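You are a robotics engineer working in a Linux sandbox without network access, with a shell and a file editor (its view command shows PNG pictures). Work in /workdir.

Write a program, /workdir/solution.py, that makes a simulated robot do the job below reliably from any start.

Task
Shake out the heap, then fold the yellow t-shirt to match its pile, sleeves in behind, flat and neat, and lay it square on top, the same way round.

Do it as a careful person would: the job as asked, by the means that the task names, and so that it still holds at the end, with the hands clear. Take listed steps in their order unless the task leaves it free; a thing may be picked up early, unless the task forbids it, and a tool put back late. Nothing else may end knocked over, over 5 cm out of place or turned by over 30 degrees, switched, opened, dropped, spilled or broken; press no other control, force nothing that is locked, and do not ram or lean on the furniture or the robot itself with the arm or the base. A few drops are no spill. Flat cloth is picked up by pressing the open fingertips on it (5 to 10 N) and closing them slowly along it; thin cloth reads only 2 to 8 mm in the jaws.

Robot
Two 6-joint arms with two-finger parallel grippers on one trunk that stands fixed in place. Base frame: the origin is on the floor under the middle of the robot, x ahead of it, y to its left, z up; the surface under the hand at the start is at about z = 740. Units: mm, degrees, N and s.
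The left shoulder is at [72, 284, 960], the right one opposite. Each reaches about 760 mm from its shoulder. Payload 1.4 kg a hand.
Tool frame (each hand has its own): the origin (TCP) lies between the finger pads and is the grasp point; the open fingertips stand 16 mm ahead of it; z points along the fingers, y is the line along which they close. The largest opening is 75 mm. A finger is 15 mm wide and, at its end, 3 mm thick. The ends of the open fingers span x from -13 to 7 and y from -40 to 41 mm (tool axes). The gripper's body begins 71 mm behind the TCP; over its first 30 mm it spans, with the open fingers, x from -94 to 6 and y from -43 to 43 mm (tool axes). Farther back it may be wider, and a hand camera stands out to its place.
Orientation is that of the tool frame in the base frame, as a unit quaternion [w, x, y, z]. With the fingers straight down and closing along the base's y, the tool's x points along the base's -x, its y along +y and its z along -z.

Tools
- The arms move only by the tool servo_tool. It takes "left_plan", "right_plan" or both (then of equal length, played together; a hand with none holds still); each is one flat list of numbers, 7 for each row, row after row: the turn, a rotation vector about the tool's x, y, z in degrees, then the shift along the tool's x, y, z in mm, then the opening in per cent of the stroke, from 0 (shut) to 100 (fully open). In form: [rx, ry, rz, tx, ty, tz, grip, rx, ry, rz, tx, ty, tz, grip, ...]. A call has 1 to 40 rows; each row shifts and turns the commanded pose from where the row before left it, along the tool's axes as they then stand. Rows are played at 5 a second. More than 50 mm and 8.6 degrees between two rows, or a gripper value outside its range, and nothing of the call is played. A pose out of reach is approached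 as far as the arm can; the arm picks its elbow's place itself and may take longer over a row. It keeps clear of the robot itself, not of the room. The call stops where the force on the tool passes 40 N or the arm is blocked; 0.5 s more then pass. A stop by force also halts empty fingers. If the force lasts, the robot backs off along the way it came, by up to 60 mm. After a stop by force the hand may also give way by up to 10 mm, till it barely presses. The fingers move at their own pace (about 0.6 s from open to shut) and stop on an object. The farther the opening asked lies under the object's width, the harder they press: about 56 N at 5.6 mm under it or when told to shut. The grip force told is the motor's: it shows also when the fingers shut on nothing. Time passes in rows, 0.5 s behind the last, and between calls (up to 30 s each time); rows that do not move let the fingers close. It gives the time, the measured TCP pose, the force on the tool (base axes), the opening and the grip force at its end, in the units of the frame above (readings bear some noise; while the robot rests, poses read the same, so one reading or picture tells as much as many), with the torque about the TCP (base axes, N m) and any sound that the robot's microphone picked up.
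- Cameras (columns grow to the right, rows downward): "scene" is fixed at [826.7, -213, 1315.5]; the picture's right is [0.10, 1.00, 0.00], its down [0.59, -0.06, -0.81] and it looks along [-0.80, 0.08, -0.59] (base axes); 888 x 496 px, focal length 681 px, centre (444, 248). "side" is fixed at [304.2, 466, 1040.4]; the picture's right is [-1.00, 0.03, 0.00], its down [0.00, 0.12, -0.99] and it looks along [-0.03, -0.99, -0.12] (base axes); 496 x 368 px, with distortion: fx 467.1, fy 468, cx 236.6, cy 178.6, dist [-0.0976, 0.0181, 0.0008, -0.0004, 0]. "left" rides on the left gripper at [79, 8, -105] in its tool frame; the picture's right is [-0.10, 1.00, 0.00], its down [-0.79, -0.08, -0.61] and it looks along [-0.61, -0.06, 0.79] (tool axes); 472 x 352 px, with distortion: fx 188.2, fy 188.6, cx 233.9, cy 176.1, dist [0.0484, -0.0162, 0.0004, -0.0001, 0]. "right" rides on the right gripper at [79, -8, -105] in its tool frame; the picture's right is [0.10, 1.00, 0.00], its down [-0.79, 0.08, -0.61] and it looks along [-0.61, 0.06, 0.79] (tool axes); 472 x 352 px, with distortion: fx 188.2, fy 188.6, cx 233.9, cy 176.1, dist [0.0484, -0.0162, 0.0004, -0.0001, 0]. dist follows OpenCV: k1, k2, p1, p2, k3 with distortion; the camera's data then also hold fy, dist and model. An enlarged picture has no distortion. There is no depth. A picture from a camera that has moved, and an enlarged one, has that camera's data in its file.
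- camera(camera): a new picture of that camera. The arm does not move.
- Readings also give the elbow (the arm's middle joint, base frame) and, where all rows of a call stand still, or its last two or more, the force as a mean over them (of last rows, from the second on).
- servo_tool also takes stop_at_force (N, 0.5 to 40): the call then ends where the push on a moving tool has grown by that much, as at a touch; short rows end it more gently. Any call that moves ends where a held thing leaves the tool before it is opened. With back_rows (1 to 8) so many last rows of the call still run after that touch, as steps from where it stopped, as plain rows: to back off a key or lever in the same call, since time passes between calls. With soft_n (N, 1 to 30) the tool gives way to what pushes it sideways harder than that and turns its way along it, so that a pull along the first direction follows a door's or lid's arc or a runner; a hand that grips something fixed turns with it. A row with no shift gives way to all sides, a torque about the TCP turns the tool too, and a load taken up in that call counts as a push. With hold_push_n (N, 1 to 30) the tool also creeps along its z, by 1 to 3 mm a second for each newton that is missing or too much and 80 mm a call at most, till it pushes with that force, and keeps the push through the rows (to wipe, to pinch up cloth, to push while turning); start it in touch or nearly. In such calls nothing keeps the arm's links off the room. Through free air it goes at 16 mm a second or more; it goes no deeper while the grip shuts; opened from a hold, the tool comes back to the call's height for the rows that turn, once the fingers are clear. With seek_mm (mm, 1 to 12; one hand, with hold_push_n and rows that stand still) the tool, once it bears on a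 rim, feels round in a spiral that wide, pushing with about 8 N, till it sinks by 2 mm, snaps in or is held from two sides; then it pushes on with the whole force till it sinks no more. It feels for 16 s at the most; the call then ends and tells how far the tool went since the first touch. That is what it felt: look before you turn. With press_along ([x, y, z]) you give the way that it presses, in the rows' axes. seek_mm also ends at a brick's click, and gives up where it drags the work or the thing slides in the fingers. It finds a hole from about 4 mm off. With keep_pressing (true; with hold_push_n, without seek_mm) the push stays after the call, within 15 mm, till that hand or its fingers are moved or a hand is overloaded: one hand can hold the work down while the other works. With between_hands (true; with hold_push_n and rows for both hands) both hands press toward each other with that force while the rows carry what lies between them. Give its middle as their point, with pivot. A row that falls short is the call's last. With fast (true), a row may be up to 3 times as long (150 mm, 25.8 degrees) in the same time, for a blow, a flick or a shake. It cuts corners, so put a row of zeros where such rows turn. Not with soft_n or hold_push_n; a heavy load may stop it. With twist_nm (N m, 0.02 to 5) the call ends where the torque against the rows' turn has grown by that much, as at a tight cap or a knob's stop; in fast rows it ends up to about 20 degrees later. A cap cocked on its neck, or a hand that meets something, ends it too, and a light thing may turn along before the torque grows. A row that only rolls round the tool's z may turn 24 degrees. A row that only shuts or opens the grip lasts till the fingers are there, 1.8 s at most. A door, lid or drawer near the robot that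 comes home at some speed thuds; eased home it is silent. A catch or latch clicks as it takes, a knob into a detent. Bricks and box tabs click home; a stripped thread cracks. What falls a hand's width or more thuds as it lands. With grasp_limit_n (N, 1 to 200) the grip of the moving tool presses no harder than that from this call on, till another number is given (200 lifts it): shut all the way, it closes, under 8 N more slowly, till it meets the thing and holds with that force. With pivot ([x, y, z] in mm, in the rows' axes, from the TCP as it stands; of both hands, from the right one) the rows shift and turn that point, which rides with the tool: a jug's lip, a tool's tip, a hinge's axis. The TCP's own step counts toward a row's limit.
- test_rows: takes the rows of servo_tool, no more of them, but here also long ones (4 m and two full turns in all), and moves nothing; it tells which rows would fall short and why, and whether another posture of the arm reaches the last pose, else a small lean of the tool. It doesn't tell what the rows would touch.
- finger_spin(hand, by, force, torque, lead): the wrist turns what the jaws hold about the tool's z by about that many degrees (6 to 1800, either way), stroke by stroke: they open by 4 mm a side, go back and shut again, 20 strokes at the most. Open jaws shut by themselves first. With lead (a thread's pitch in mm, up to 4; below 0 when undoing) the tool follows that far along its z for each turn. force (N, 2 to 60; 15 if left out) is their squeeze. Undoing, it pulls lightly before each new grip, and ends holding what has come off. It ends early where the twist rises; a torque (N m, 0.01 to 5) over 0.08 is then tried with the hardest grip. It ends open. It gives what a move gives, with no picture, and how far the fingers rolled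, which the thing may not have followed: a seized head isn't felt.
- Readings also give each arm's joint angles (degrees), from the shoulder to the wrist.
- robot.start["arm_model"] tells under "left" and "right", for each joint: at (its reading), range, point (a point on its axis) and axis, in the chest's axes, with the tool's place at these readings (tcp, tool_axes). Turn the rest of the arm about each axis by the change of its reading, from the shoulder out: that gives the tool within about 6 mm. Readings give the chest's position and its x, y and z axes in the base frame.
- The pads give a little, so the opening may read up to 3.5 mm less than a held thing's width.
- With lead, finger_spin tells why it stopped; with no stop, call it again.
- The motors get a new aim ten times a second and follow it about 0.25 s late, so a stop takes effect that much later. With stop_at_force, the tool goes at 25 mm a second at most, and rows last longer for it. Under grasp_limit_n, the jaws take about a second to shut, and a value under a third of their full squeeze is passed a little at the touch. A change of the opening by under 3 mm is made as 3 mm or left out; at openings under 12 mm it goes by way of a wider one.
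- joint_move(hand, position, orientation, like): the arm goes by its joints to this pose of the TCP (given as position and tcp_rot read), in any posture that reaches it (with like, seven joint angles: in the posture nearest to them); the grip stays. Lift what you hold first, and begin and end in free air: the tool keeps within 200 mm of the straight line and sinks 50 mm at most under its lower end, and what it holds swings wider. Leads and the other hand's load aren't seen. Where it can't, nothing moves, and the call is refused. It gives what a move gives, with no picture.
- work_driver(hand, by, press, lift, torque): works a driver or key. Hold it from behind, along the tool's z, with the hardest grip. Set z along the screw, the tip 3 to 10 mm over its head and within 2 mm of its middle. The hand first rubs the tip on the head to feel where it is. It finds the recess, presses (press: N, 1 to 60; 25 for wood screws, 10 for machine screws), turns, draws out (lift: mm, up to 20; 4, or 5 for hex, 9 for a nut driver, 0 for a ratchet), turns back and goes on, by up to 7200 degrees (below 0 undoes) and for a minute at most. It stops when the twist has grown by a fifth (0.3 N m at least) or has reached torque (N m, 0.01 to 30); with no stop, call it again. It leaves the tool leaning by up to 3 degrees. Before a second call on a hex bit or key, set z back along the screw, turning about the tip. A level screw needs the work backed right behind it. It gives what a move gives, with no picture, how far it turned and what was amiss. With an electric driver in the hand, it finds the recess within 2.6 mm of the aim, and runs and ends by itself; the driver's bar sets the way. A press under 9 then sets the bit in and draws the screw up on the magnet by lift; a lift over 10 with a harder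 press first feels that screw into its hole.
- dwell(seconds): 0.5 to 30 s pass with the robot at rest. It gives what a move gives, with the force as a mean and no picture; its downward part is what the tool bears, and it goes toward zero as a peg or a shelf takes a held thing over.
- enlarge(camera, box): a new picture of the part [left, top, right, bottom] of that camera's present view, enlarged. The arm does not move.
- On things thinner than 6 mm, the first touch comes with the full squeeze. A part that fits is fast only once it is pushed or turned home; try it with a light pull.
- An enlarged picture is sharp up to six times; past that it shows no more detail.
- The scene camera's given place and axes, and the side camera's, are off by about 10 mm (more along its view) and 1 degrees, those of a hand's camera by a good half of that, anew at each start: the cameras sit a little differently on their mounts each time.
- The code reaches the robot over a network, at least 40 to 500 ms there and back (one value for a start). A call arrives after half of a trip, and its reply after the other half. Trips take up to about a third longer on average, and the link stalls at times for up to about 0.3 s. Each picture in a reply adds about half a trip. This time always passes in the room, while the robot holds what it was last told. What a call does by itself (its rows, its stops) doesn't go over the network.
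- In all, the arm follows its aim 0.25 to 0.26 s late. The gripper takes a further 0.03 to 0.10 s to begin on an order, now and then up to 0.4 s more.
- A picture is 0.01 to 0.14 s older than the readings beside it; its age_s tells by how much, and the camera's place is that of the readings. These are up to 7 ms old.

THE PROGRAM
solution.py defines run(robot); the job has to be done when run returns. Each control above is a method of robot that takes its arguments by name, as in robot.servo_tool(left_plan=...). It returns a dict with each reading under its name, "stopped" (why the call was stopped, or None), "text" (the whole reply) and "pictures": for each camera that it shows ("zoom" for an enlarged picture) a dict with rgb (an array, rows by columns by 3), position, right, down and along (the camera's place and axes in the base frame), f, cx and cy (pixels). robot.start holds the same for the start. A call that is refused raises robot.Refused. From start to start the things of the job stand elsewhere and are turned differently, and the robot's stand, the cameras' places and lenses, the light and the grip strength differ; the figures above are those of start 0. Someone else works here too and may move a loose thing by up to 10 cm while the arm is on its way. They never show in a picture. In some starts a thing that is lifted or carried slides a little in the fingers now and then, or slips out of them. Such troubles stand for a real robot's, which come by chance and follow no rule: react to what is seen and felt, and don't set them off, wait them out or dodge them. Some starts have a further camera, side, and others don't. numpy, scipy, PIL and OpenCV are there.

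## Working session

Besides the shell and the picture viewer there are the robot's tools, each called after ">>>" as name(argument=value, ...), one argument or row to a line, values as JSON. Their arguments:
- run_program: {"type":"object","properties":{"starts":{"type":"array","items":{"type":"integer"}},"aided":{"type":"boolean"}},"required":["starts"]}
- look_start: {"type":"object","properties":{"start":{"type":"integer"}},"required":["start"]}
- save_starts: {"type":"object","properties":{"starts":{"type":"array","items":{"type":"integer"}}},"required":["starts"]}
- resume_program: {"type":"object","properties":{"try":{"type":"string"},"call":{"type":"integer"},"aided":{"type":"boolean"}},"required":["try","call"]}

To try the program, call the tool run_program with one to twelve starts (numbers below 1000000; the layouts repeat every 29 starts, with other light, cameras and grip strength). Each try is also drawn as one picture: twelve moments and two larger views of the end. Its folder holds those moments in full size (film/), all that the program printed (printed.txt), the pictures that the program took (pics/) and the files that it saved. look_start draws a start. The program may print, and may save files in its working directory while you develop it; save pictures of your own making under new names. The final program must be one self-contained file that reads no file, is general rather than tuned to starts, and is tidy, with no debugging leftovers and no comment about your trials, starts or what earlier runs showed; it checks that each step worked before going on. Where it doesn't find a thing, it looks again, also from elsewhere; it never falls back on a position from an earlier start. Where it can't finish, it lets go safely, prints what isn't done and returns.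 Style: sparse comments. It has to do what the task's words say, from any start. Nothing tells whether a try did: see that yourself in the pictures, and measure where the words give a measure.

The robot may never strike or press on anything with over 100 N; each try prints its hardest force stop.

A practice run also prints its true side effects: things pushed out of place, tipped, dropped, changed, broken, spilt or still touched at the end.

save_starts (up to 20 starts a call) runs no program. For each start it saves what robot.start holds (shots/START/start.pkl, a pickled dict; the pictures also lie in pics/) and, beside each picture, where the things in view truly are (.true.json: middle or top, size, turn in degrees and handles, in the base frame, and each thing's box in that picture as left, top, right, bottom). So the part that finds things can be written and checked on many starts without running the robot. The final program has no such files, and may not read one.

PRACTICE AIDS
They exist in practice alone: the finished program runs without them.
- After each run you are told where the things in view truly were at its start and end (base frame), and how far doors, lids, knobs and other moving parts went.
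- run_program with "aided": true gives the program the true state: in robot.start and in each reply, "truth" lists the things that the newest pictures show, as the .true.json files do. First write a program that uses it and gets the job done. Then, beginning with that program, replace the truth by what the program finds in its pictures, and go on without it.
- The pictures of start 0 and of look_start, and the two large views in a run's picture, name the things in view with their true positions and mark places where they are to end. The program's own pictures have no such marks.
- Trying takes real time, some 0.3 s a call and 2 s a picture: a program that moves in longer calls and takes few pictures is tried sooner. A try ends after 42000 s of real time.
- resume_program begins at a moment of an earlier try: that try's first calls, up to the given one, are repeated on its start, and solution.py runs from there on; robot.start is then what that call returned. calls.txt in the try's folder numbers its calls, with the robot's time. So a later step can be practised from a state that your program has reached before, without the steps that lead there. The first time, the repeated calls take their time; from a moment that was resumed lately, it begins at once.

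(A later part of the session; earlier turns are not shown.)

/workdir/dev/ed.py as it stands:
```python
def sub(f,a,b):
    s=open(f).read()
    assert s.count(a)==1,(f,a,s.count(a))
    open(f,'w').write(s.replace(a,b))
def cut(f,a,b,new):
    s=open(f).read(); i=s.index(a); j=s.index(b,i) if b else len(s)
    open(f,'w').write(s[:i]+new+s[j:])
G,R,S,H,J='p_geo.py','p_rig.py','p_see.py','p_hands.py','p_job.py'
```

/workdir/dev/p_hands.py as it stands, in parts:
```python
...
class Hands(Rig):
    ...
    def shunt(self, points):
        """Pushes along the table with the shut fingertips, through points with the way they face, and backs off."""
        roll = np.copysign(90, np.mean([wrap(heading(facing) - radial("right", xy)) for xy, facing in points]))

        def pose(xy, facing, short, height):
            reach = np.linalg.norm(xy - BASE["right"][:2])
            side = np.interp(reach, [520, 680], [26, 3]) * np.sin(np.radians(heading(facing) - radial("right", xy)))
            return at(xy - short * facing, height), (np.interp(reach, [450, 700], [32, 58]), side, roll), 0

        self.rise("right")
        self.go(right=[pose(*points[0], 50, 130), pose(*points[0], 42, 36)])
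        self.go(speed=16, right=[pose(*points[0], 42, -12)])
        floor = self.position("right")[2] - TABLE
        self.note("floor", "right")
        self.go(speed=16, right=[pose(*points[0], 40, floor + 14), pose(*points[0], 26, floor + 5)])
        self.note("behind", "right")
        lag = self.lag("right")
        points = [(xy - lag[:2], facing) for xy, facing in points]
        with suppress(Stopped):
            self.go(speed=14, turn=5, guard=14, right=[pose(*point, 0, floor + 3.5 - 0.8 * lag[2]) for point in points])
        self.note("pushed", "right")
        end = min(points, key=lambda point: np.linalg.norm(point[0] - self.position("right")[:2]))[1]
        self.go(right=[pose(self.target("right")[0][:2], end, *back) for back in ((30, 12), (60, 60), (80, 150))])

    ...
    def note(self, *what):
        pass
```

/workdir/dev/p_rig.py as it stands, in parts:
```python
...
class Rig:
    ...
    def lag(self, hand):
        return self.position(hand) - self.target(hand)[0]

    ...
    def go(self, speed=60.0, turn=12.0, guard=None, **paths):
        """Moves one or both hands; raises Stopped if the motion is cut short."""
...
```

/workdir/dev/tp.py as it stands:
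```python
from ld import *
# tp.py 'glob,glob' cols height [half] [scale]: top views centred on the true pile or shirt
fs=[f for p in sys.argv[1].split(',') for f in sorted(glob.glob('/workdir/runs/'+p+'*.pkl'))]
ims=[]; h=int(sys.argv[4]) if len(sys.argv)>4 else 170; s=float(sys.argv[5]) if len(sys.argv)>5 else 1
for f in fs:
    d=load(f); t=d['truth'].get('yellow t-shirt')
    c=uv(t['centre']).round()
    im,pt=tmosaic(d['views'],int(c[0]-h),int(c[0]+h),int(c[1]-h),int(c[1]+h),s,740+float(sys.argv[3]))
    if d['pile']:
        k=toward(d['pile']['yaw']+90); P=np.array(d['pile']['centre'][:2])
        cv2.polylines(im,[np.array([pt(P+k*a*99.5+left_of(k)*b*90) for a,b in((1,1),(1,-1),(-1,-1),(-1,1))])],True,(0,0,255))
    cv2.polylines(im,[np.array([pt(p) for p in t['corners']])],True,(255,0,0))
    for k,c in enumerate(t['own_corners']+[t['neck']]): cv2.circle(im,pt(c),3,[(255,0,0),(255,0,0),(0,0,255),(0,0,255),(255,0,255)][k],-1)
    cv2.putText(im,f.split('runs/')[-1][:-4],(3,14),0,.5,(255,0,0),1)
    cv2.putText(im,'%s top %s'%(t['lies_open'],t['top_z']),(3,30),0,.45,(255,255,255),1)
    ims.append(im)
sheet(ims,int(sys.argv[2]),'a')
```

```bash
cd /workdir/dev && python3 shear.py '064_*' push | cut -c1-150 | head -70
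```

```text
064_start11 push  8/ 2 -> 10/ 3 moved [110.  96.  64.] [  1.  54. 135.] miss [35. 11.] -6 z 747 err 5
064_start11 push  9/ 2 ->  9/ 2 moved [0. 0. 0.] [  1. -45.  75.] miss [-39. -40.] 30 z 725 err 0
064_start11 push  9/ 2 ->  9/ 2 moved [36. 22.  7.] [ 1. 27. 90.] miss [-68. -36.] 28 z 788 err 4
064_start11 push  9/ 2 ->  8/ 2 moved [20. 12.  4.] [ 1. 45. 60.] miss [-66. -29.] 30 z 788 err 7
064_start11 push  8/ 2 ->  8/ 2 moved [0. 0. 0.] [  0. -45.  75.] miss [-50. -67.] 100 z 732 err 0
064_start11 push  8/ 2 ->  8/ 2 moved [0. 0. 0.] [  0. -45.  75.] miss [-48. -68.] 101 z 730 err -0
064_start11 push  8/ 2 ->  8/ 2 moved [0. 0. 0.] [  0. -45.  75.] miss [-47. -69.] 101 z 731 err 0
064_start12 push  7/ 3 ->  7/ 3 moved [0. 0. 0.] [ 0. 36. 30.] miss [  9. -16.] -10 z 732 err -0
064_start12 push  7/ 3 ->  7/ 3 moved [0. 0. 0.] [ 0. 36. 30.] miss [  8. -16.] -10 z 737 err 0
064_start12 push  7/ 3 ->  7/ 3 moved [0. 0. 0.] [ 0. 36. 30.] miss [  7. -16.] -10 z 734 err -0
064_start12 push  7/ 3 ->  7/ 3 moved [0. 0. 0.] [ 0. 36. 30.] miss [  7. -16.] -10 z 735 err -0
064_start12 push  7/ 3 ->  7/ 3 moved [0. 0. 0.] [ 0. 36. 45.] miss [ 11. -31.] -15 z 735 err -0
064_start12 push  7/ 3 ->  7/ 3 moved [0. 0. 0.] [ 0. 36. 45.] miss [  9. -32.] -15 z 734 err -0
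064_start12 push  6/ 3 ->  8/ 2 moved [2. 0. 0.] [ 1. 45. 75.] miss [-60. -12.] -33
064_start12 push  8/ 2 -> 16/ 3 moved [23.  6. -2.] [  1. -18. 135.] miss [-128.  -11.] 1
064_start13 push  8/ 3 ->  8/ 3 moved [0. 0. 0.] [ 0. 27. 30.] miss [ 14. -22.] -6 z 735 err 0
064_start13 push  8/ 3 ->  8/ 3 moved [0. 0. 0.] [ 0. 27. 30.] miss [ 12. -21.] -6 z 730 err 0
064_start13 push  8/ 3 ->  8/ 3 moved [0. 0. 0.] [  1.  54. 135.] miss [-82. -81.] -70
064_start13 push  8/ 3 ->  8/ 2 moved [110.  79.  64.] [  1.  54. 135.] miss [24. -2.] -5 z 746 err 4
064_start13 push  8/ 2 ->  9/ 2 moved [14.  2.  5.] [ 2. 54. 30.] miss [-10.  16.] -12 z 742 err 2
064_start13 push  9/ 2 ->  9/ 2 moved [18.  1.  3.] [ 2. 45. 30.] miss [-7. 16.] -11 z 741 err 4
064_start13 push 11/ 1 -> 11/ 1 moved [0. 0. 0.] [  1.  -9. 120.] miss [ -48. -103.] 11 z 728 err 0
064_start13 push 11/ 1 -> 11/ 1 moved [0. 0. 0.] [ 1.  0. 75.] miss [-28. -66.] 0 z 732 err 1
064_start13 push 11/ 1 -> 11/ 1 moved [0. 0. 0.] [  1.  -9. 120.] miss [ -50. -104.] 11 z 733 err 0
064_start13 push 11/ 1 -> 11/ 1 moved [0. 0. 0.] [  1.  -9. 120.] miss [ -52. -104.] 11 z 730 err 0
064_start13 push 11/ 1 -> 11/ 1 moved [0. 0. 0.] [ 1.  0. 75.] miss [-28. -66.] -0 z 727 err -0
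064_start13 push 11/ 1 -> 11/ 1 moved [0. 0. 0.] [ 1.  0. 75.] miss [-22. -65.] -0 z 730 err 0
064_start14 push  9/ 2 ->  8/ 3 moved [-8. 29. 14.] [ 0. 54. 30.] miss [ 2. 16.] 0 z 743 err 10
064_start14 push  8/ 3 ->  9/ 1 moved [107.  90.  63.] [  1.  54. 135.] miss [24. 12.] -6 z 744 err 5
064_start14 push  9/ 1 ->  9/ 2 moved [18.  3.  2.] [ 2. 45. 30.] miss [-9. 28.] -10 z 743 err 3
064_start14 push 12/ 2 ->  9/ 1 moved [180.  87. -74.] [  1. -36. 210.] miss [-1. 22.] -0 z 748 err 7
064_start17 push 11/ 4 -> 11/ 3 moved [ 74. 118.  54.] [  1.  45. 135.] miss [13. 10.] -2 z 747 err 7
064_start17 push 11/ 2 -> 11/ 3 moved [ 72. -19.  -2.] [ 2.  0. 75.] miss [1. 8.] -1 z 741 err 3
064_start17 push 11/ 3 -> 11/ 3 moved [0. 0. 0.] [  1. -36. 120.] miss [-87. -82.] 42 z 736 err 0
064_start17 push 11/ 3 -> 11/ 3 moved [0. 0. 0.] [  1. -36. 135.] miss [-98. -86.] 48 z 738 err 0
064_start17 push 11/ 3 -> 11/ 3 moved [0. 0. 0.] [  1. -36. 135.] miss [-98. -87.] 48 z 738 err 0
064_start17 push 11/ 3 -> 11/ 3 moved [0. 0. 0.] [  1. -36. 135.] miss [-97. -87.] 47 z 736 err 0
064_start17 push 11/ 3 -> 11/ 3 moved [0. 0. 0.] [  1. -36. 135.] miss [-97. -87.] 47 z 743 err 0
064_start19 push 10/ 2 -> 10/ 2 moved [24. -4.  8.] [ 1. 27. 30.] miss [-6.  6.] 3 z 750 err 5
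064_start19 push  7/ 4 ->  8/ 2 moved [122.  68.  70.] [  1.  54. 150.] miss [ 12. -10.] -6 z 747 err 5
064_start19 push  8/ 2 ->  7/ 1 moved [11.  0.  4.] [ 2. 54. 30.] miss [-20.   5.] -14 z 745 err 3
064_start19 push  7/ 1 ->  7/ 2 moved [ 8. 25.  0.] [ 1.  9. 30.] miss [-4. -2.] -3 z 744 err 4
064_start19 push  6/ 2 ->  8/ 1 moved [ 82.  35. -48.] [  1. -54.  90.] miss [  0. -24.] 2 z 743 err 1
064_start19 push  8/ 1 ->  4/ 1 moved [ -1.  38. -15.] [  0. -54.  30.] miss [-24.  -6.] 3 z 744 err -5
064_start19 push  4/ 1 ->  8/ 1 moved [-16.  88.  15.] [ 0. -9. 90.] miss [-43.  -8.] 21 z 753 err 5
064_start19 push  8/ 1 ->  5/ 1 moved [ 46.   4. -21.] [  1. -54.  30.] miss [-10. -12.] -8 z 743 err 6
064_start26 push 11/ 2 -> 11/ 2 moved [0. 0. 0.] [  1.  54. 150.] miss [-98. -71.] -76
064_start26 push 11/ 2 -> 10/ 1 moved [120.  71.  72.] [  1.  54. 150.] miss [20.  2.] -5 z 743 err 3
064_start26 push 10/ 1 -> 10/ 1 moved [10.  2.  4.] [ 2. 54. 30.] miss [-12.  21.] -12 z 742 err 2
064_start26 push 10/ 1 -> 10/ 1 moved [11.  0.  4.] [ 2. 54. 30.] miss [-14.  20.] -13 z 741 err 3
064_start26 push  9/ 1 -> 10/ 1 moved [ 16.  27. -13.] [  1. -27.  90.] miss [-41. -46.] 11 z 742 err -0
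064_start26 push 10/ 1 -> 14/ 1 moved [ 36.  38. -15.] [  1. -18.  45.] miss [-4.  0.] -6 z 741 err 2
064_start26 push 14/ 1 ->  9/ 1 moved [ 94.  24. -56.] [  1. -54.  90.] miss [-7.  0.] -8 z 745 err 7
064_start28 push  8/ 2 ->  8/ 2 moved [0. 0. 0.] [  1.  54. 135.] miss [-72. -90.] -70
064_start28 push  8/ 2 ->  9/ 2 moved [1. 1. 0.] [  1.  54. 135.] miss [-78. -84.] -69
064_start28 push  9/ 2 -> 11/ 2 moved [42. 11. 21.] [  1.  54. 135.] miss [-32. -77.] -49 z 743 err 0
064_start28 push 11/ 2 -> 11/ 2 moved [0. 0. 0.] [ 1. 54. 90.] miss [-39. -69.] -48
064_start28 push 11/ 2 -> 11/ 2 moved [63. 69. 43.] [ 1. 54. 90.] miss [26.  0.] -4 z 746 err 4
064_start28 push 11/ 2 ->  9/ 2 moved [ 28. -12.  14.] [ 2. 45. 30.] miss [4. 2.] -0 z 742 err 3
064_start28 push 12/ 1 -> 10/ 3 moved [ 62. -14. -22.] [  2. -36.  75.] miss [ 7. 14.] -7 z 743 err 2
064_start28 push 10/ 3 -> 10/ 3 moved [0. 0. 0.] [  1. -54. 150.] miss [-112.  -60.] 68 z 726 err -0
064_start28 push 10/ 3 -> 10/ 3 moved [0. 0. 0.] [  0. -27.  90.] miss [-34. -74.] 101 z 732 err 0
064_start28 push 10/ 3 -> 10/ 3 moved [0. 0. 0.] [  0. -27.  90.] miss [-35. -74.] 101 z 732 err -0
064_start28 push 10/ 3 -> 10/ 3 moved [0. 0. 0.] [ 0. -9. 75.] miss [-18. -68.] 86 z 733 err 0
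064_start28 push 10/ 3 -> 10/ 3 moved [0. 0. 0.] [  0. -27.  90.] miss [-33. -76.] 101 z 733 err -0
064_start5 push  7/ 2 ->  7/ 2 moved [0. 0. 0.] [  1.  54. 135.] miss [-88. -76.] -69
064_start5 push  7/ 2 ->  7/ 2 moved [0. 0. 0.] [  1.  54. 135.] miss [-90. -75.] -69
064_start5 push  7/ 2 ->  7/ 2 moved [0. 0. 0.] [  1.  54. 135.] miss [-89. -75.] -69
064_start5 push  7/ 2 ->  8/ 1 moved [106.  76.  64.] [  1.  54. 135.] miss [16.  2.] -6 z 746 err 5
064_start5 push  8/ 1 ->  9/ 2 moved [23.  4.  8.] [ 2. 54. 45.] miss [-18.  18.] -16 z 745 err 2
```

```bash
cd /workdir/dev && python3 - <<'E'
import glob,re,numpy as np
num=lambda s,k:np.array(re.findall(r'\[([^\]]*)\]',s)[k].split(),float)
for d in sorted(glob.glob('/workdir/runs/064_*')):
    L=[(num(l,0),num(l,1),num(l,2)) for l in open(d+'/log.txt') if l.startswith('floor')]
    print(d[-7:],' '.join('r%d:%d/%d'%(np.hypot(p[0]+170,p[1]-255)/10,p[2]-740,e[2]) for p,e,f in L if f[2]>2.5))
E
git -C /workdir status 2>/dev/null | head -1; sed -n '/def shunt/,/def survey/p' old/c12/p_hands.py; grep -E "^floor|^behind|^pushed|    push |box" ../runs/064_start11/log.txt | tail -32 | head -22 | cut -c1-130
```

```text
start11 r40:0/13 r45:44/60 r49:42/57
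start12 
start13 r41:1/13 r55:0/12 r56:0/12
start14 r42:0/12 r40:2/15
start16 
start17 r43:0/13 r41:0/12
start19 r61:2/14 r44:2/14 r60:2/14 r41:0/13 r58:3/15 r61:3/15 r61:1/13
start26 r44:0/13 r44:0/13 r46:0/13 r50:-1/11
start28 r40:1/13 r46:2/14 r54:1/13 r37:0/12
_start4 
_start5 r46:1/13 r60:1/13 r61:1/13 r53:1/13 r48:1/13
_start7 r43:0/12 r43:2/14 r53:0/12
    def shunt(self, points):
        """Pushes along the table with the shut fingertips, through points with the way they face, and backs off."""
        roll = np.copysign(90, np.mean([wrap(heading(facing) - radial("right", xy)) for xy, facing in points]))

        def pose(xy, facing, short, height):
            reach = np.linalg.norm(xy - BASE["right"][:2])
            side = np.interp(reach, [520, 680], [26, 3]) * np.sin(np.radians(heading(facing) - radial("right", xy)))
            return at(xy - short * facing, height), (np.interp(reach, [450, 700], [32, 58]), side, roll), 0

        self.rise("right")
        self.go(right=[pose(*points[0], 50, 130), pose(*points[0], 42, 36)])
        self.go(speed=16, right=[pose(*points[0], 38, 10), pose(*points[0], 26, 8)])
        self.note("behind", "right")
        points = [(xy - self.lag("right")[:2], facing) for xy, facing in points]
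        with suppress(Stopped):
            self.go(speed=14, turn=5, guard=14, right=[pose(*point, 0, 7) for point in points])
        self.note("pushed", "right")
        end = min(points, key=lambda point: np.linalg.norm(point[0] - self.position("right")[:2]))[1]
        self.go(right=[pose(self.target("right")[0][:2], end, *back) for back in ((30, 12), (60, 60), (80, 150))])

    def survey(self, xy, near=-190, far=170):
floor    #296 t=423.2 r uv [197. 325. 727.] err [-2. -1. -1.] F [-1.  0.  1.] open 0.0 st [ 32. -21. -90.]
behind   #297 t=424.2 r uv [195. 330. 728.] err [ -9. -12.  -4.] F [-6. -8.  5.] open 0.0 st [ 32. -21. -90.]
pushed   #299 t=426.4 r uv [193. 327. 725.] err [-0. -1.  0.] F [ 1. -0.  0.] open 0.0 st [ 28. -21. -90.]
    box [332. 456.] theta 114 [157. 235.] fill 0.79
    push [ 1 27 90] [400. 513.] 137.56
floor    #306 t=436.5 r uv [265. 390. 784.] err [42. 14. 60.] F [-7. -3. 13.] open 0.0 st [ 32.  -3. -90.]
behind   #307 t=438.4 r uv [237. 382. 793.] err [ 2. -1.  5.] F [-1. -1.  0.] open 0.0 st [ 32.  -3. -90.]
pushed   #308 t=444.1 r uv [353. 426. 788.] err [-2. -1.  4.] F [-2. -2.  2.] open 0.0 st [ 43. -10. -90.]
    box [375. 477.] theta 114 [167. 231.] fill 0.83
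    push [ 1 45 60] [418. 518.] 139.84
floor    #315 t=454.5 r uv [309. 392. 782.] err [36. 10. 57.] F [-4. -3. 12.] open 0.0 st [ 37.  -3. -90.]
behind   #316 t=456.4 r uv [286. 387. 791.] err [ 1. -1.  5.] F [-2.  1.  1.] open 0.0 st [ 37.  -3. -90.]
pushed   #317 t=461.4 r uv [390. 420. 788.] err [-2.  0.  7.] F [-2. -1.  0.] open 0.0 st [ 46.  -9. -90.]
    box [389. 484.] theta 103 [202. 197.] fill 0.87
    push [  0 -45  75] [402. 556.] 70.0
floor    #324 t=471.6 r uv [377. 326. 732.] err [-0. -3.  4.] F [-2. -1.  1.] open 0.0 st [ 42. -22. -90.]
behind   #325 t=472.8 r uv [374. 330. 732.] err [  0. -15.  -4.] F [-1. -4.  2.] open 0.0 st [ 42. -22. -90.]
pushed   #327 t=476.3 r uv [375. 327. 732.] err [ 0. -1.  0.] F [-1.  1.  0.] open 0.0 st [ 40. -19. -89.]
    box [388. 489.] theta 100 [216. 196.] fill 0.87
    box [384. 485.] theta 101 [212. 198.] fill 0.87
    push [  0 -45  75] [400. 557.] 68.7
floor    #338 t=489.7 r uv [367. 327. 730.] err [-2. -4.  2.] F [-2.  0.  1.] open 0.0 st [ 42. -23. -90.]
```

```bash
cd /workdir/dev && python3 - <<'E'
from ed import *
cut(H,"        self.go(speed=16, right=[pose(*points[0], 42, -12)])",'        self.note("behind"',"        self.go(speed=16, right=[pose(*points[0], 38, 12), pose(*points[0], 26, 7)])\n")
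sub(H,"floor + 3.5 - 0.8 * lag[2]","5.5 - 0.8 * lag[2]")
E
cat stage.py; python3 tp.py $(python3 stage.py '064_start*' 'held at \[:0' 'held at \[:1') 6 35 150 1.2
```

```text
# stage.py 'TRYGLOB' marker offset [kind]: names of the view files that many looks before (<=0) or after (>0) the first log line with the marker
import sys,glob,re
out=[]
for d in sorted(glob.glob('/workdir/runs/'+sys.argv[1]),key=lambda d:int(d.split('start')[1])):
    L=open(d+'/log.txt').read().split('\n')
    for spec in sys.argv[2:]:
        mark,off=spec.rsplit(':',1); off=int(off)
        ks=[i for i,l in enumerate(L) if re.search(mark,l)]
        if not ks: continue
        vs=[(i,re.match(r'== (\w+) #(\d+)',l)) for i,l in enumerate(L) if l.startswith('== ')]
        c=[m for i,m in vs if i>ks[0]][off-1:off] if off>0 else [m for i,m in vs if i<ks[0]][::-1][-off:1-off]
        out+=['%s/v%03d'%(d.split('/')[-1],int(m.group(2))) for m in c]
print(','.join(out))
```

View /workdir/v/a.jpg

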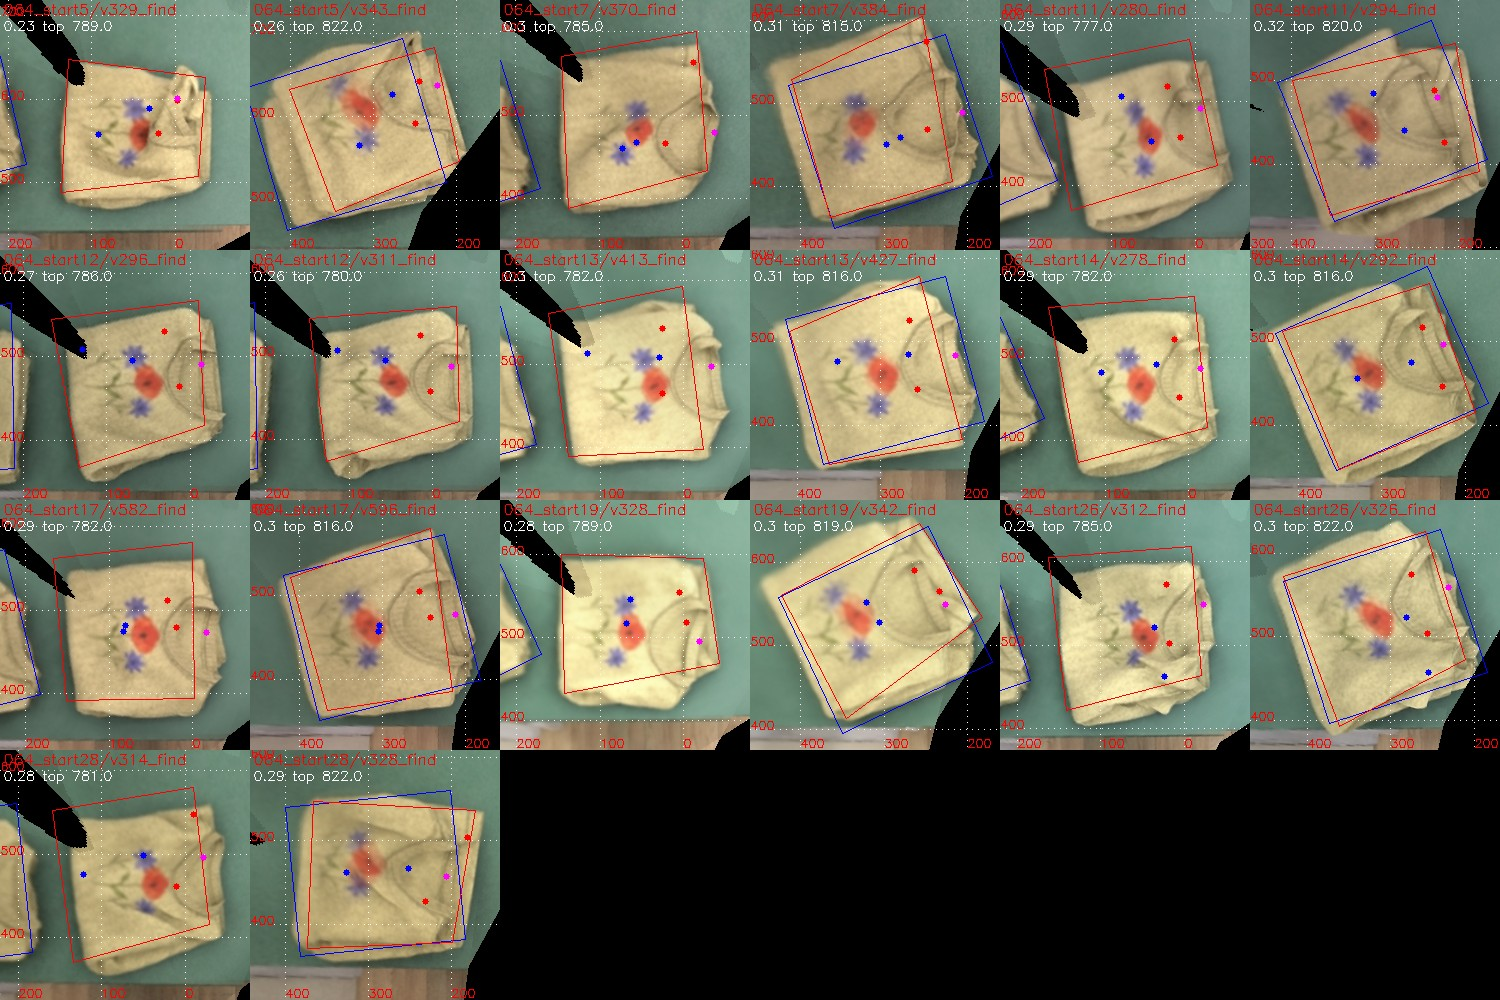

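```bash
cd /workdir/dev && for s in 4 16 17 13 19; do echo "--- $s"; grep -E "FAILED|GAVE|fit|lane|== shirt|    side|    half" ../runs/064_start$s/log.txt | awk '/== shirt/{n=$3;next}{print n,$0}' | cut -c1-110 | sed 's/  */ /g' | head -34; done
```

```text
--- 4
#53 fit 16.61 39.47 20.0 0.22 True [205. 413.] [-100. -7.]
#53 lane [-56. 530.] 385.0 425.0
#78 fit 8.36 16.88 2.26 0.68 False [-202. 546.] [99. 13.]
#78 lane [-81. 544.] 455.0 270.69
#106 fit 4.06 213.72 4.3 0.99 False [267. 583.] [-99. -15.]
#106 side -1.0 2037 326 28.18 [212. 193. 148. 146.] [267. 583.] [-99. -15.]
#118 side -1.0 2046 270 -14.25 [223. 192. 148. 144.] [270. 623.] [-99. -13.]
#133 side -1.0 1668 0 -12.86 [191. 189. 108. 79.] [265. 620.] [-99. -16.]
#147 side -1.0 0 0 -9631.48 [85. 89. 89. 81.] [264. 620.] [-99. -16.]
#159 side 1.0 2183 488 -219.82 [206. 202. 147. 144.] [304. 460.] [-100. 5.]
#173 side 1.0 2095 0 -229.07 [206. 200. 129. 109.] [304. 460.] [-100. 5.]
#187 side 1.0 0 0 -9631.48 [69. 75. 87. 98.] [304. 460.] [-100. 5.]
#187 half 380.77 [395. 558.] [392. 560.] [ 81. -13.] (30, 410) (34, 535)
#218 fit 14.71 0.0 11.48 0.32 True [368. 440.] [-97. 24.]
#218 lane [-71. 530.] 452.56 272.66
#245 fit 14.57 171.31 19.91 0.62 True [-94. 510.] [ 99. -14.]
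#245 lane [-71. 530.] 398.36 380.92
#267 fit 12.29 22.24 7.09 0.68 False [295. 596.] [-100. -7.]
#267 lane [-81. 544.] 419.32 350.97
#290 fit 11.76 0.0 6.4 0.71 False [296. 565.] [-97. -23.]
#290 lane [-81. 544.] 428.04 338.52
#312 fit 11.97 31.79 6.65 0.74 False [270. 664.] [-97. -25.]
#312 lane [-81. 544.] 432.29 332.45
#334 fit 11.93 0.0 6.95 0.75 False [294. 567.] [-98. -22.]
#334 lane [-81. 544.] 425.92 341.54
#357 fit 11.73 0.0 6.81 0.76 False [292. 575.] [-97. -24.]
#357 lane [-81. 544.] 433.87 330.18
#379 fit 11.51 0.0 6.55 0.77 False [293. 578.] [-97. -23.]
#379 lane [-81. 544.] 429.45 336.5
#402 fit 10.39 52.93 8.68 0.8 False [-151. 710.] [ 63. -77.]
#402 lane [-81. 544.] 455.0 243.68
#424 fit 10.91 108.31 6.52 0.7 True [268. 661.] [-94. -34.]
#424 lane [-81. 544.] 455.0 213.16
#446 fit 8.09 113.39 9.25 0.77 True [-127. 496.] [92. 39.]
--- 16
#53 fit 15.98 79.76 20.0 0.22 False [ 24. 468.] [97. 25.]
#53 lane [-52. 530.] 384.65 425.0
#81 lane [-67. 530.] 399.65 374.54
#103 fit 12.62 0.0 8.39 0.4 False [-256. 706.] [ 74. -67.]
#103 lane [-77. 591.] 409.65 360.83
#147 fit 12.71 175.11 17.12 0.67 False [152. 505.] [-91. 43.]
#147 FAILED stopped in row 13 (right hand): the arm was blocked (forearm on the other arm); the commanded 
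#161 fit 12.74 198.12 17.0 0.67 False [154. 508.] [-91. 41.]
#161 lane [-52. 530.] 384.65 425.0
#183 fit 13.98 0.0 10.64 0.43 False [-243. 637.] [ 82. -58.]
#183 lane [-67. 530.] 389.06 394.2
#205 fit 11.16 0.0 6.81 0.6 False [300. 551.] [-99. -12.]
#205 FAILED the fingers did not catch the cloth
#241 fit 10.61 0.0 6.25 0.58 False [298. 539.] [-100. -6.]
#241 FAILED the fingers did not catch the cloth
#277 fit 10.76 0.0 6.1 0.57 False [297. 525.] [-100. -0.]
#277 lane [-77. 591.] 409.65 326.13
#300 fit 12.07 34.4 9.96 0.62 True [-190. 700.] [ 82. -57.]
#312 fit 11.14 1.71 5.83 0.58 True [401. 583.] [-98. -22.]
#312 FAILED the fingers did not catch the cloth
#348 fit 10.96 0.0 6.12 0.53 True [393. 568.] [-99. -17.]
#348 FAILED the fingers did not catch the cloth
#384 fit 10.49 0.0 5.55 0.53 False [389. 544.] [-100. -6.]
#384 lane [-77. 591.] 409.65 334.21
#384 GAVE UP the shirt could not be laid out flat
--- 17
#53 fit 15.93 89.67 20.0 0.22 True [ 29. 419.] [93. 36.]
#53 lane [-56. 528.] 385.0 425.0
#78 fit 8.21 0.0 1.98 0.67 False [-203. 521.] [98. 18.]
#78 lane [-81. 538.] 455.0 272.35
#101 fit 2.72 212.82 2.03 0.99 False [283. 581.] [-99. -16.]
#101 side -1.0 2011 475 21.37 [222. 190. 147. 146.] [283. 581.] [-99. -16.]
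#113 side -1.0 2014 456 -11.16 [222. 191. 146. 145.] [286. 612.] [-99. -14.]
#128 side -1.0 1887 0 -4.09 [216. 191. 119. 89.] [279. 607.] [-99. -17.]
#142 side -1.0 0 0 -9638.07 [87. 90. 90. 85.] [282. 609.] [-99. -16.]
#154 side 1.0 2128 563 -220.74 [209. 202. 145. 151.] [300. 451.] [-100. 6.]
#168 side 1.0 2179 0 -227.49 [209. 202. 139. 104.] [300. 451.] [-100. 6.]
#168 FAILED a pose lies out of reach
#184 side 1.0 2251 1 -220.74 [214. 202. 142. 108.] [300. 451.] [-100. 6.]
#184 FAILED a pose lies out of reach
#200 side 1.0 2477 36 -220.74 [212. 209. 152. 117.] [300. 451.] [-100. 6.]
#200 FAILED a pose lies out of reach
#216 side 1.0 2707 96 -220.74 [217. 212. 159. 124.] [300. 451.] [-100. 6.]
#231 side 1.0 2472 0 -226.07 [210. 211. 135. 89.] [300. 451.] [-100. 6.]
#231 FAILED a pose lies out of reach
#253 fit 8.82 68.91 7.78 0.72 False [-97. 536.] [100. -2.]
#253 lane [-81. 538.] 455.0 292.02
#284 fit 7.48 127.46 1.91 0.78 False [-143. 462.] [94. 35.]
#284 lane [-81. 538.] 455.0 260.23
#307 fit 8.83 191.69 12.69 0.91 False [236. 630.] [-93. -36.]
#307 lane [-81. 538.] 449.58 307.74
#330 fit 3.12 213.83 1.86 0.98 True [-152. 552.] [99. 13.]
#330 lane [-81. 538.] 455.0 264.8
#353 fit 8.7 217.11 12.94 0.9 False [211. 658.] [-90. -43.]
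#353 lane [-81. 538.] 455.0 295.97
#375 fit 5.85 201.96 5.46 0.94 True [-163. 586.] [100. 2.]
#375 lane [-81. 538.] 455.0 254.62
#398 fit 10.63 102.42 10.18 0.81 False [-108. 446.] [89. 46.]
#398 lane [-81. 538.] 408.43 366.52
#423 fit 8.31 209.87 3.35 0.84 False [-171. 557.] [99. 12.]
--- 13
#53 fit 15.92 88.29 20.0 0.22 True [ 30. 422.] [93. 37.]
#53 lane [-53. 530.] 385.0 402.53
#85 fit 8.2 0.0 1.84 0.68 False [-201. 539.] [99. 11.]
#85 lane [-78. 541.] 443.24 283.45
#113 fit 7.81 189.41 10.14 0.9 False [269. 545.] [-100. -8.]
#113 lane [-78. 541.] 385.0 425.0
#138 fit 7.35 219.97 1.73 0.81 False [-182. 521.] [98. 20.]
#138 lane [-78. 541.] 443.24 269.02
#161 fit 8.5 216.39 12.73 0.9 False [213. 654.] [-91. -41.]
#161 lane [-78. 541.] 443.24 305.59
#184 fit 5.82 192.18 3.75 0.93 True [-150. 579.] [100. -0.]
#184 lane [-78. 541.] 443.24 280.88
#207 fit 8.71 167.04 3.29 0.86 False [276. 578.] [-98. -19.]
#207 lane [-78. 541.] 443.24 255.05
#230 fit 3.36 179.27 1.74 0.97 False [268. 628.] [-96. -28.]
#230 side -1.0 2125 533 -22.23 [223. 192. 149. 147.] [268. 628.] [-96. -28.]
#245 side -1.0 1815 0 -15.1 [218. 181. 121. 93.] [258. 614.] [-97. -24.]
#259 side -1.0 0 0 -9635.26 [91. 94. 95. 89.] [259. 616.] [-97. -25.]
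#271 side 1.0 2195 434 -219.24 [221. 197. 144. 142.] [306. 462.] [-100. 3.]
#285 side 1.0 2214 0 -235.73 [221. 196. 137. 107.] [306. 462.] [-100. 3.]
#304 side 1.0 0 0 -9635.26 [72. 78. 84. 87.] [306. 462.] [-100. 3.]
#304 half 373.81 [381. 552.] [386. 552.] [69. -6.] (31, 395) (15, 526)
#320 FAILED stopped in row 3 (right hand): the force on the tool passed its limit at 40 N (the readings ar
#320 GAVE UP the pile is not back in its place
--- 19
#62 fit 15.92 88.88 20.0 0.21 False [-63. 476.] [98. 22.]
#62 lane [-36. 531.] 371.7 407.47
#99 lane [-51. 531.] 386.7 395.95
#124 fit 7.6 179.59 1.95 0.71 False [-179. 546.] [100. 9.]
#124 lane [-91. 596.] 426.7 279.26
#149 fit 5.42 190.51 4.1 0.93 False [282. 626.] [-99. -15.]
#149 side -1.0 1152 369 1.96 [196. 167. 141. 147.] [282. 626.] [-99. -15.]
#161 side -1.0 1773 538 1.98 [215. 188. 146. 149.] [286. 646.] [-99. -14.]
#173 side -1.0 2010 512 -6.5 [218. 196. 147. 147.] [287. 663.] [-99. -13.]
#188 side -1.0 1840 0 -6.48 [205. 195. 112. 81.] [284. 666.] [-98. -18.]
#202 side -1.0 0 0 -9580.76 [82. 87. 87. 78.] [285. 663.] [-98. -18.]
#214 side 1.0 2115 507 -212.59 [204. 201. 149. 144.] [285. 506.] [-100. 4.]
#228 side 1.0 1945 0 -225.83 [200. 197. 124. 92.] [285. 506.] [-100. 4.]
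#242 side 1.0 0 0 -9580.76 [68. 76. 78. 78.] [285. 506.] [-100. 4.]
#242 half 380.18 [431. 591.] [434. 589.] [100. -10.] (34, 444) (29, 564)
#258 GAVE UP the pile is not back in its place
```

```bash
cd /workdir/dev && ls ../runs/064_start4/v2[01]*; grep -A12 "    half" ../runs/064_start4/log.txt | cut -c1-120; python3 tp.py $(for n in 187 208 245 267 290 334 379 402 424 446; do echo -n "064_start4/v$n,"; done; for n in 081 103 147 161 183 205 241 277; do echo -n "064_start16/v$n,"; done; for n in 085 113 138 161 184; do echo -n "064_start13/v$n,"; done; echo 064_start13/v207) 6 4 300 2.4
```

```text
../runs/064_start4/v208_shirt.pkl
../runs/064_start4/v212_find.pkl
../runs/064_start4/v218_shirt.pkl
    half 380.77 [395. 558.] [392. 560.] [ 81. -13.] (30, 410) (34, 535)
halved   #199 t=299.5 l uv [  8. 400. 768.] err [2. 3. 8.] F [ 2. -2.  2.] open 3.6 st [56.  8.  0.]
halved   #199 t=299.5 r uv [ 18. 539. 763.] err [-2. -1.  3.] F [0. 1. 0.] open 1.8 st [ 8. 24. 52.]
== shirt #208 t=310 real 2184 top 782.0 open 0.3
== find #212 t=314 real 2188 top 782.0 open 0.3 (477, 581, 60) (479, 590, 57)
    box [ 65. 466.] theta 176 [209. 187.] fill 0.93
== shirt #218 t=320 real 2193 top 782.0 open 0.3
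    fit 14.71 0.0 11.48 0.32 True [368. 440.] [-97.  24.]
    aim left [ 2. -8.] 0.97 [ 5.  0. 10.]
    aim right [ 2. -0.] 0.94 [ 1. -1.  3.]
pressed  #222 t=326.2 l uv [137. 385. 751.] err [-0. 16. 29.] F [1. 0. 8.] open 25.9 st [20.  0.  0.]
pressed  #222 t=326.2 r uv [ -4. 554. 744.] err [-0.  3. 15.] F [-0. -0.  8.] open 25.9 st [ -0.  -0. -16.]
closed   #223 t=327.8 l uv [132. 387. 750.] err [ 4. 22. 32.] F [ 1. -1.  7.] open 3.2 st [20.  0.  0.]
```

View /workdir/v/a.jpg

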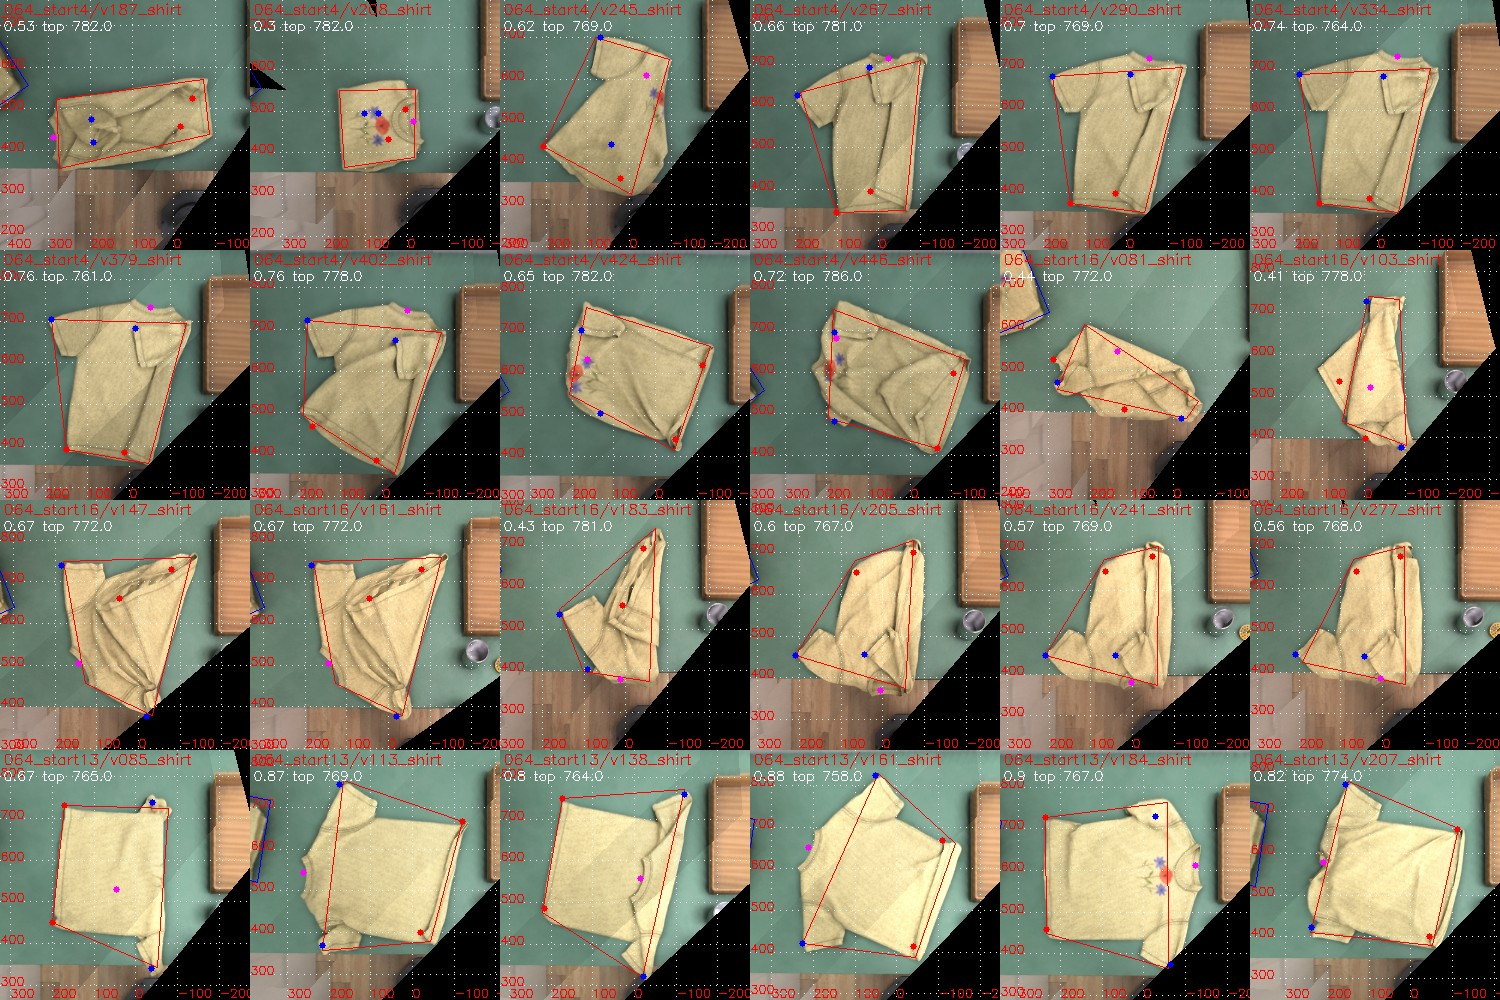

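```bash
cd /workdir/dev && cat > lays.py <<'E'
import glob,re,sys,numpy as np
num=lambda s,k:np.array(re.findall(r'\[([^\]]*)\]',s)[k].split(),float)
rows=[]
for g in sys.argv[1:]:
  for d in sorted(glob.glob('/workdir/runs/'+g)):
    L=open(d+'/log.txt').read().split('\n'); F=[i for i,l in enumerate(L) if l.startswith('    fit')]
    for a,b in zip(F,F[1:]):
        fa,fb=L[a].split(),L[b].split(); S=L[a:b]
        if float(fa[3])>5 or any('FAILED' in l for l in S): continue
        P={l.split()[3]:(num(l,0),l.split('open')[1].split()[0]) for l in S if l.startswith('pinched')}
        lane=[l for l in S if 'lane' in l]
        if len(P)<2 or not lane: continue
        neck,down=num(L[a],0),num(L[a],1)/100
        dep=[390-(P[h][0][:2]-neck)@down for h in 'lr']
        laid=[num(l,0) for l in S if l.startswith('laid')]
        dn=num(L[b],1)
        rows.append((float(lane[0].split()[-1]),'%s %s first %.0f depth %.0f %.0f open %s %s n%d laidz %.0f %.0f -> fit %s hem %s sl %s ang %.0f'%(d[14:],'+u' if down[0]>0 else '-u',np.linalg.norm((P['l'][0]-P['r'][0])[:2]),*dep,P['l'][1],P['r'][1],sum(l.startswith('pinched') for l in S),laid[0][2],laid[1][2],fb[1],fb[3],fb[2],np.degrees(np.arctan(dn[1]/dn[0])))))
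for r in sorted(rows): print('%.0f'%r[0],r[1])
E
python3 lays.py '058_*' '064_*' '055_*'
```

```text
255 064_start13 -u first 218 depth 23 25 open 2.9 2.4 n2 laidz 759 748 -> fit 3.36 hem 1.74 sl 179.27 ang 16
259 058_start8 +u first 236 depth 33 28 open 2.4 2.9 n2 laidz 763 750 -> fit 4.1 hem 4.4 sl 214.92 ang 18
260 064_start17 +u first 221 depth 36 25 open 2.8 3.6 n2 laidz 757 747 -> fit 8.83 hem 12.69 sl 191.69 ang 21
262 058_start21 +u first 237 depth 29 27 open 2.4 3.1 n2 laidz 764 747 -> fit 3.41 hem 3.17 sl 178.45 ang 10
264 058_start6 +u first 231 depth 34 18 open 2.5 2.2 n2 laidz 762 747 -> fit 4.29 hem 3.52 sl 201.56 ang 12
264 058_start0 +u first 238 depth 34 17 open 2.7 1.8 n2 laidz 758 746 -> fit 3.0 hem 2.54 sl 186.68 ang 11
264 064_start7 +u first 224 depth 32 29 open 2.5 1.9 n2 laidz 765 749 -> fit 6.32 hem 7.3 sl 179.63 ang 12
265 064_start17 +u first 224 depth 32 21 open 3.2 2.5 n2 laidz 763 745 -> fit 8.7 hem 12.94 sl 217.11 ang 26
266 064_start14 +u first 220 depth 33 25 open 2.9 1.8 n2 laidz 760 749 -> fit 2.11 hem 1.45 sl 186.21 ang 10
266 058_start1 +u first 232 depth 25 28 open 2.2 3.4 n2 laidz 756 745 -> fit 2.54 hem 2.37 sl 215.17 ang 14
268 064_start7 +u first 226 depth 29 8 open 2.1 2.1 n2 laidz 763 747 -> fit 7.61 hem 10.17 sl 195.94 ang 24
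269 058_start10 +u first 244 depth 28 36 open 2.9 2.4 n2 laidz 765 749 -> fit 4.18 hem 4.51 sl 179.2 ang 10
269 064_start13 +u first 229 depth 28 13 open 2.6 2.2 n2 laidz 760 748 -> fit 8.5 hem 12.73 sl 216.39 ang 24
271 064_start4 +u first 231 depth 37 30 open 2.5 2.2 n3 laidz 760 747 -> fit 4.06 hem 4.3 sl 213.72 ang 9
272 055_start1 +u first 237 depth 35 42 open 2.7 2.1 n2 laidz 760 745 -> fit 8.87 hem 13.07 sl 158.9 ang 19
272 064_start17 +u first 233 depth 28 24 open 2.8 1.9 n2 laidz 757 745 -> fit 2.72 hem 2.03 sl 212.82 ang 9
273 064_start26 +u first 233 depth 28 20 open 1.9 2.6 n2 laidz 763 749 -> fit 2.74 hem 2.48 sl 183.84 ang 13
275 055_start1 +u first 237 depth 33 12 open 3.9 1.8 n2 laidz 760 747 -> fit 9.38 hem 13.67 sl 215.48 ang 18
275 064_start12 +u first 237 depth 26 23 open 2.2 2.2 n2 laidz 757 748 -> fit 3.02 hem 2.48 sl 183.16 ang 15
276 055_start2 +u first 236 depth 33 8 open 3.6 3.2 n3 laidz 761 749 -> fit 9.18 hem 13.45 sl 220.89 ang 17
276 058_start2 +u first 236 depth 24 19 open 3.2 3.2 n2 laidz 764 749 -> fit 4.19 hem 4.46 sl 185.26 ang 12
277 064_start5 +u first 240 depth 28 26 open 3.2 3.1 n2 laidz 760 748 -> fit 3.07 hem 2.47 sl 206.43 ang 14
277 064_start11 +u first 239 depth 31 27 open 2.1 2.1 n2 laidz 754 744 -> fit 4.34 hem 4.55 sl 213.49 ang 24
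279 064_start19 +u first 238 depth 29 26 open 2.7 1.7 n2 laidz 764 746 -> fit 5.42 hem 4.1 sl 190.51 ang 9
280 058_start3 +u first 239 depth 30 34 open 2.6 2.6 n2 laidz 761 750 -> fit 2.75 hem 2.15 sl 186.78 ang 14
281 064_start13 +u first 247 depth 35 27 open 2.4 1.9 n2 laidz 761 749 -> fit 8.71 hem 3.29 sl 167.04 ang 11
281 064_start17 +u first 240 depth 27 37 open 2.5 1.8 n2 laidz 759 746 -> fit 3.79 hem 4.08 sl 175.85 ang 12
283 064_start13 +u first 242 depth 26 25 open 2.2 2.2 n3 laidz 761 748 -> fit 7.81 hem 10.14 sl 189.41 ang 5
285 055_start5 +u first 245 depth 38 24 open 3.9 2.4 n2 laidz 758 748 -> fit 5.17 hem 4.4 sl 182.35 ang 9
286 058_start9 +u first 231 depth 33 35 open 3.4 2.0 n3 laidz 763 744 -> fit 3.36 hem 2.09 sl 180.25 ang 9
286 055_start4 +u first 244 depth 46 14 open 3.2 1.8 n2 laidz 758 748 -> fit 8.88 hem 12.44 sl 188.57 ang 23
287 064_start28 +u first 228 depth 29 11 open 2.6 2.2 n2 laidz 761 744 -> fit 3.6 hem 3.8 sl 193.78 ang 11
288 055_start3 +u first 252 depth 40 28 open 3.3 2.6 n2 laidz 764 749 -> fit 5.09 hem 4.91 sl 173.39 ang 13
290 055_start9 +u first 252 depth 34 21 open 3.4 3.2 n2 laidz 769 748 -> fit 10.25 hem 14.74 sl 214.07 ang 21
292 055_start8 +u first 254 depth 31 24 open 3.4 3.1 n2 laidz 766 748 -> fit 9.16 hem 12.81 sl 187.05 ang 27
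299 055_start21 +u first 244 depth 34 31 open 2.4 1.7 n2 laidz 761 752 -> fit 3.39 hem 2.86 sl 181.78 ang 17
```

```bash
cd /workdir/dev && grep -E "fit|== shirt" ../runs/064_start7/log.txt | awk '/== shirt/{n=$3;next}{print n,$0}' | cut -c1-80; python3 tp.py 064_start17/v307,064_start17/v353,064_start13/v113,064_start13/v161,064_start17/v101,064_start4/v106 3 4 250 1.0
```

```text
#53     fit 15.96 86.47 20.0 0.22 False [ 36. 426.] [98. 22.]
#155     fit 8.56 18.84 2.86 0.69 False [-115.  513.] [99. 17.]
#178     fit 7.61 195.94 10.17 0.91 False [235. 670.] [-91. -41.]
#201     fit 3.93 208.69 1.97 0.97 True [-143.  593.] [100.  -3.]
#224     fit 6.32 179.63 7.3 0.91 False [277. 593.] [-98. -21.]
```

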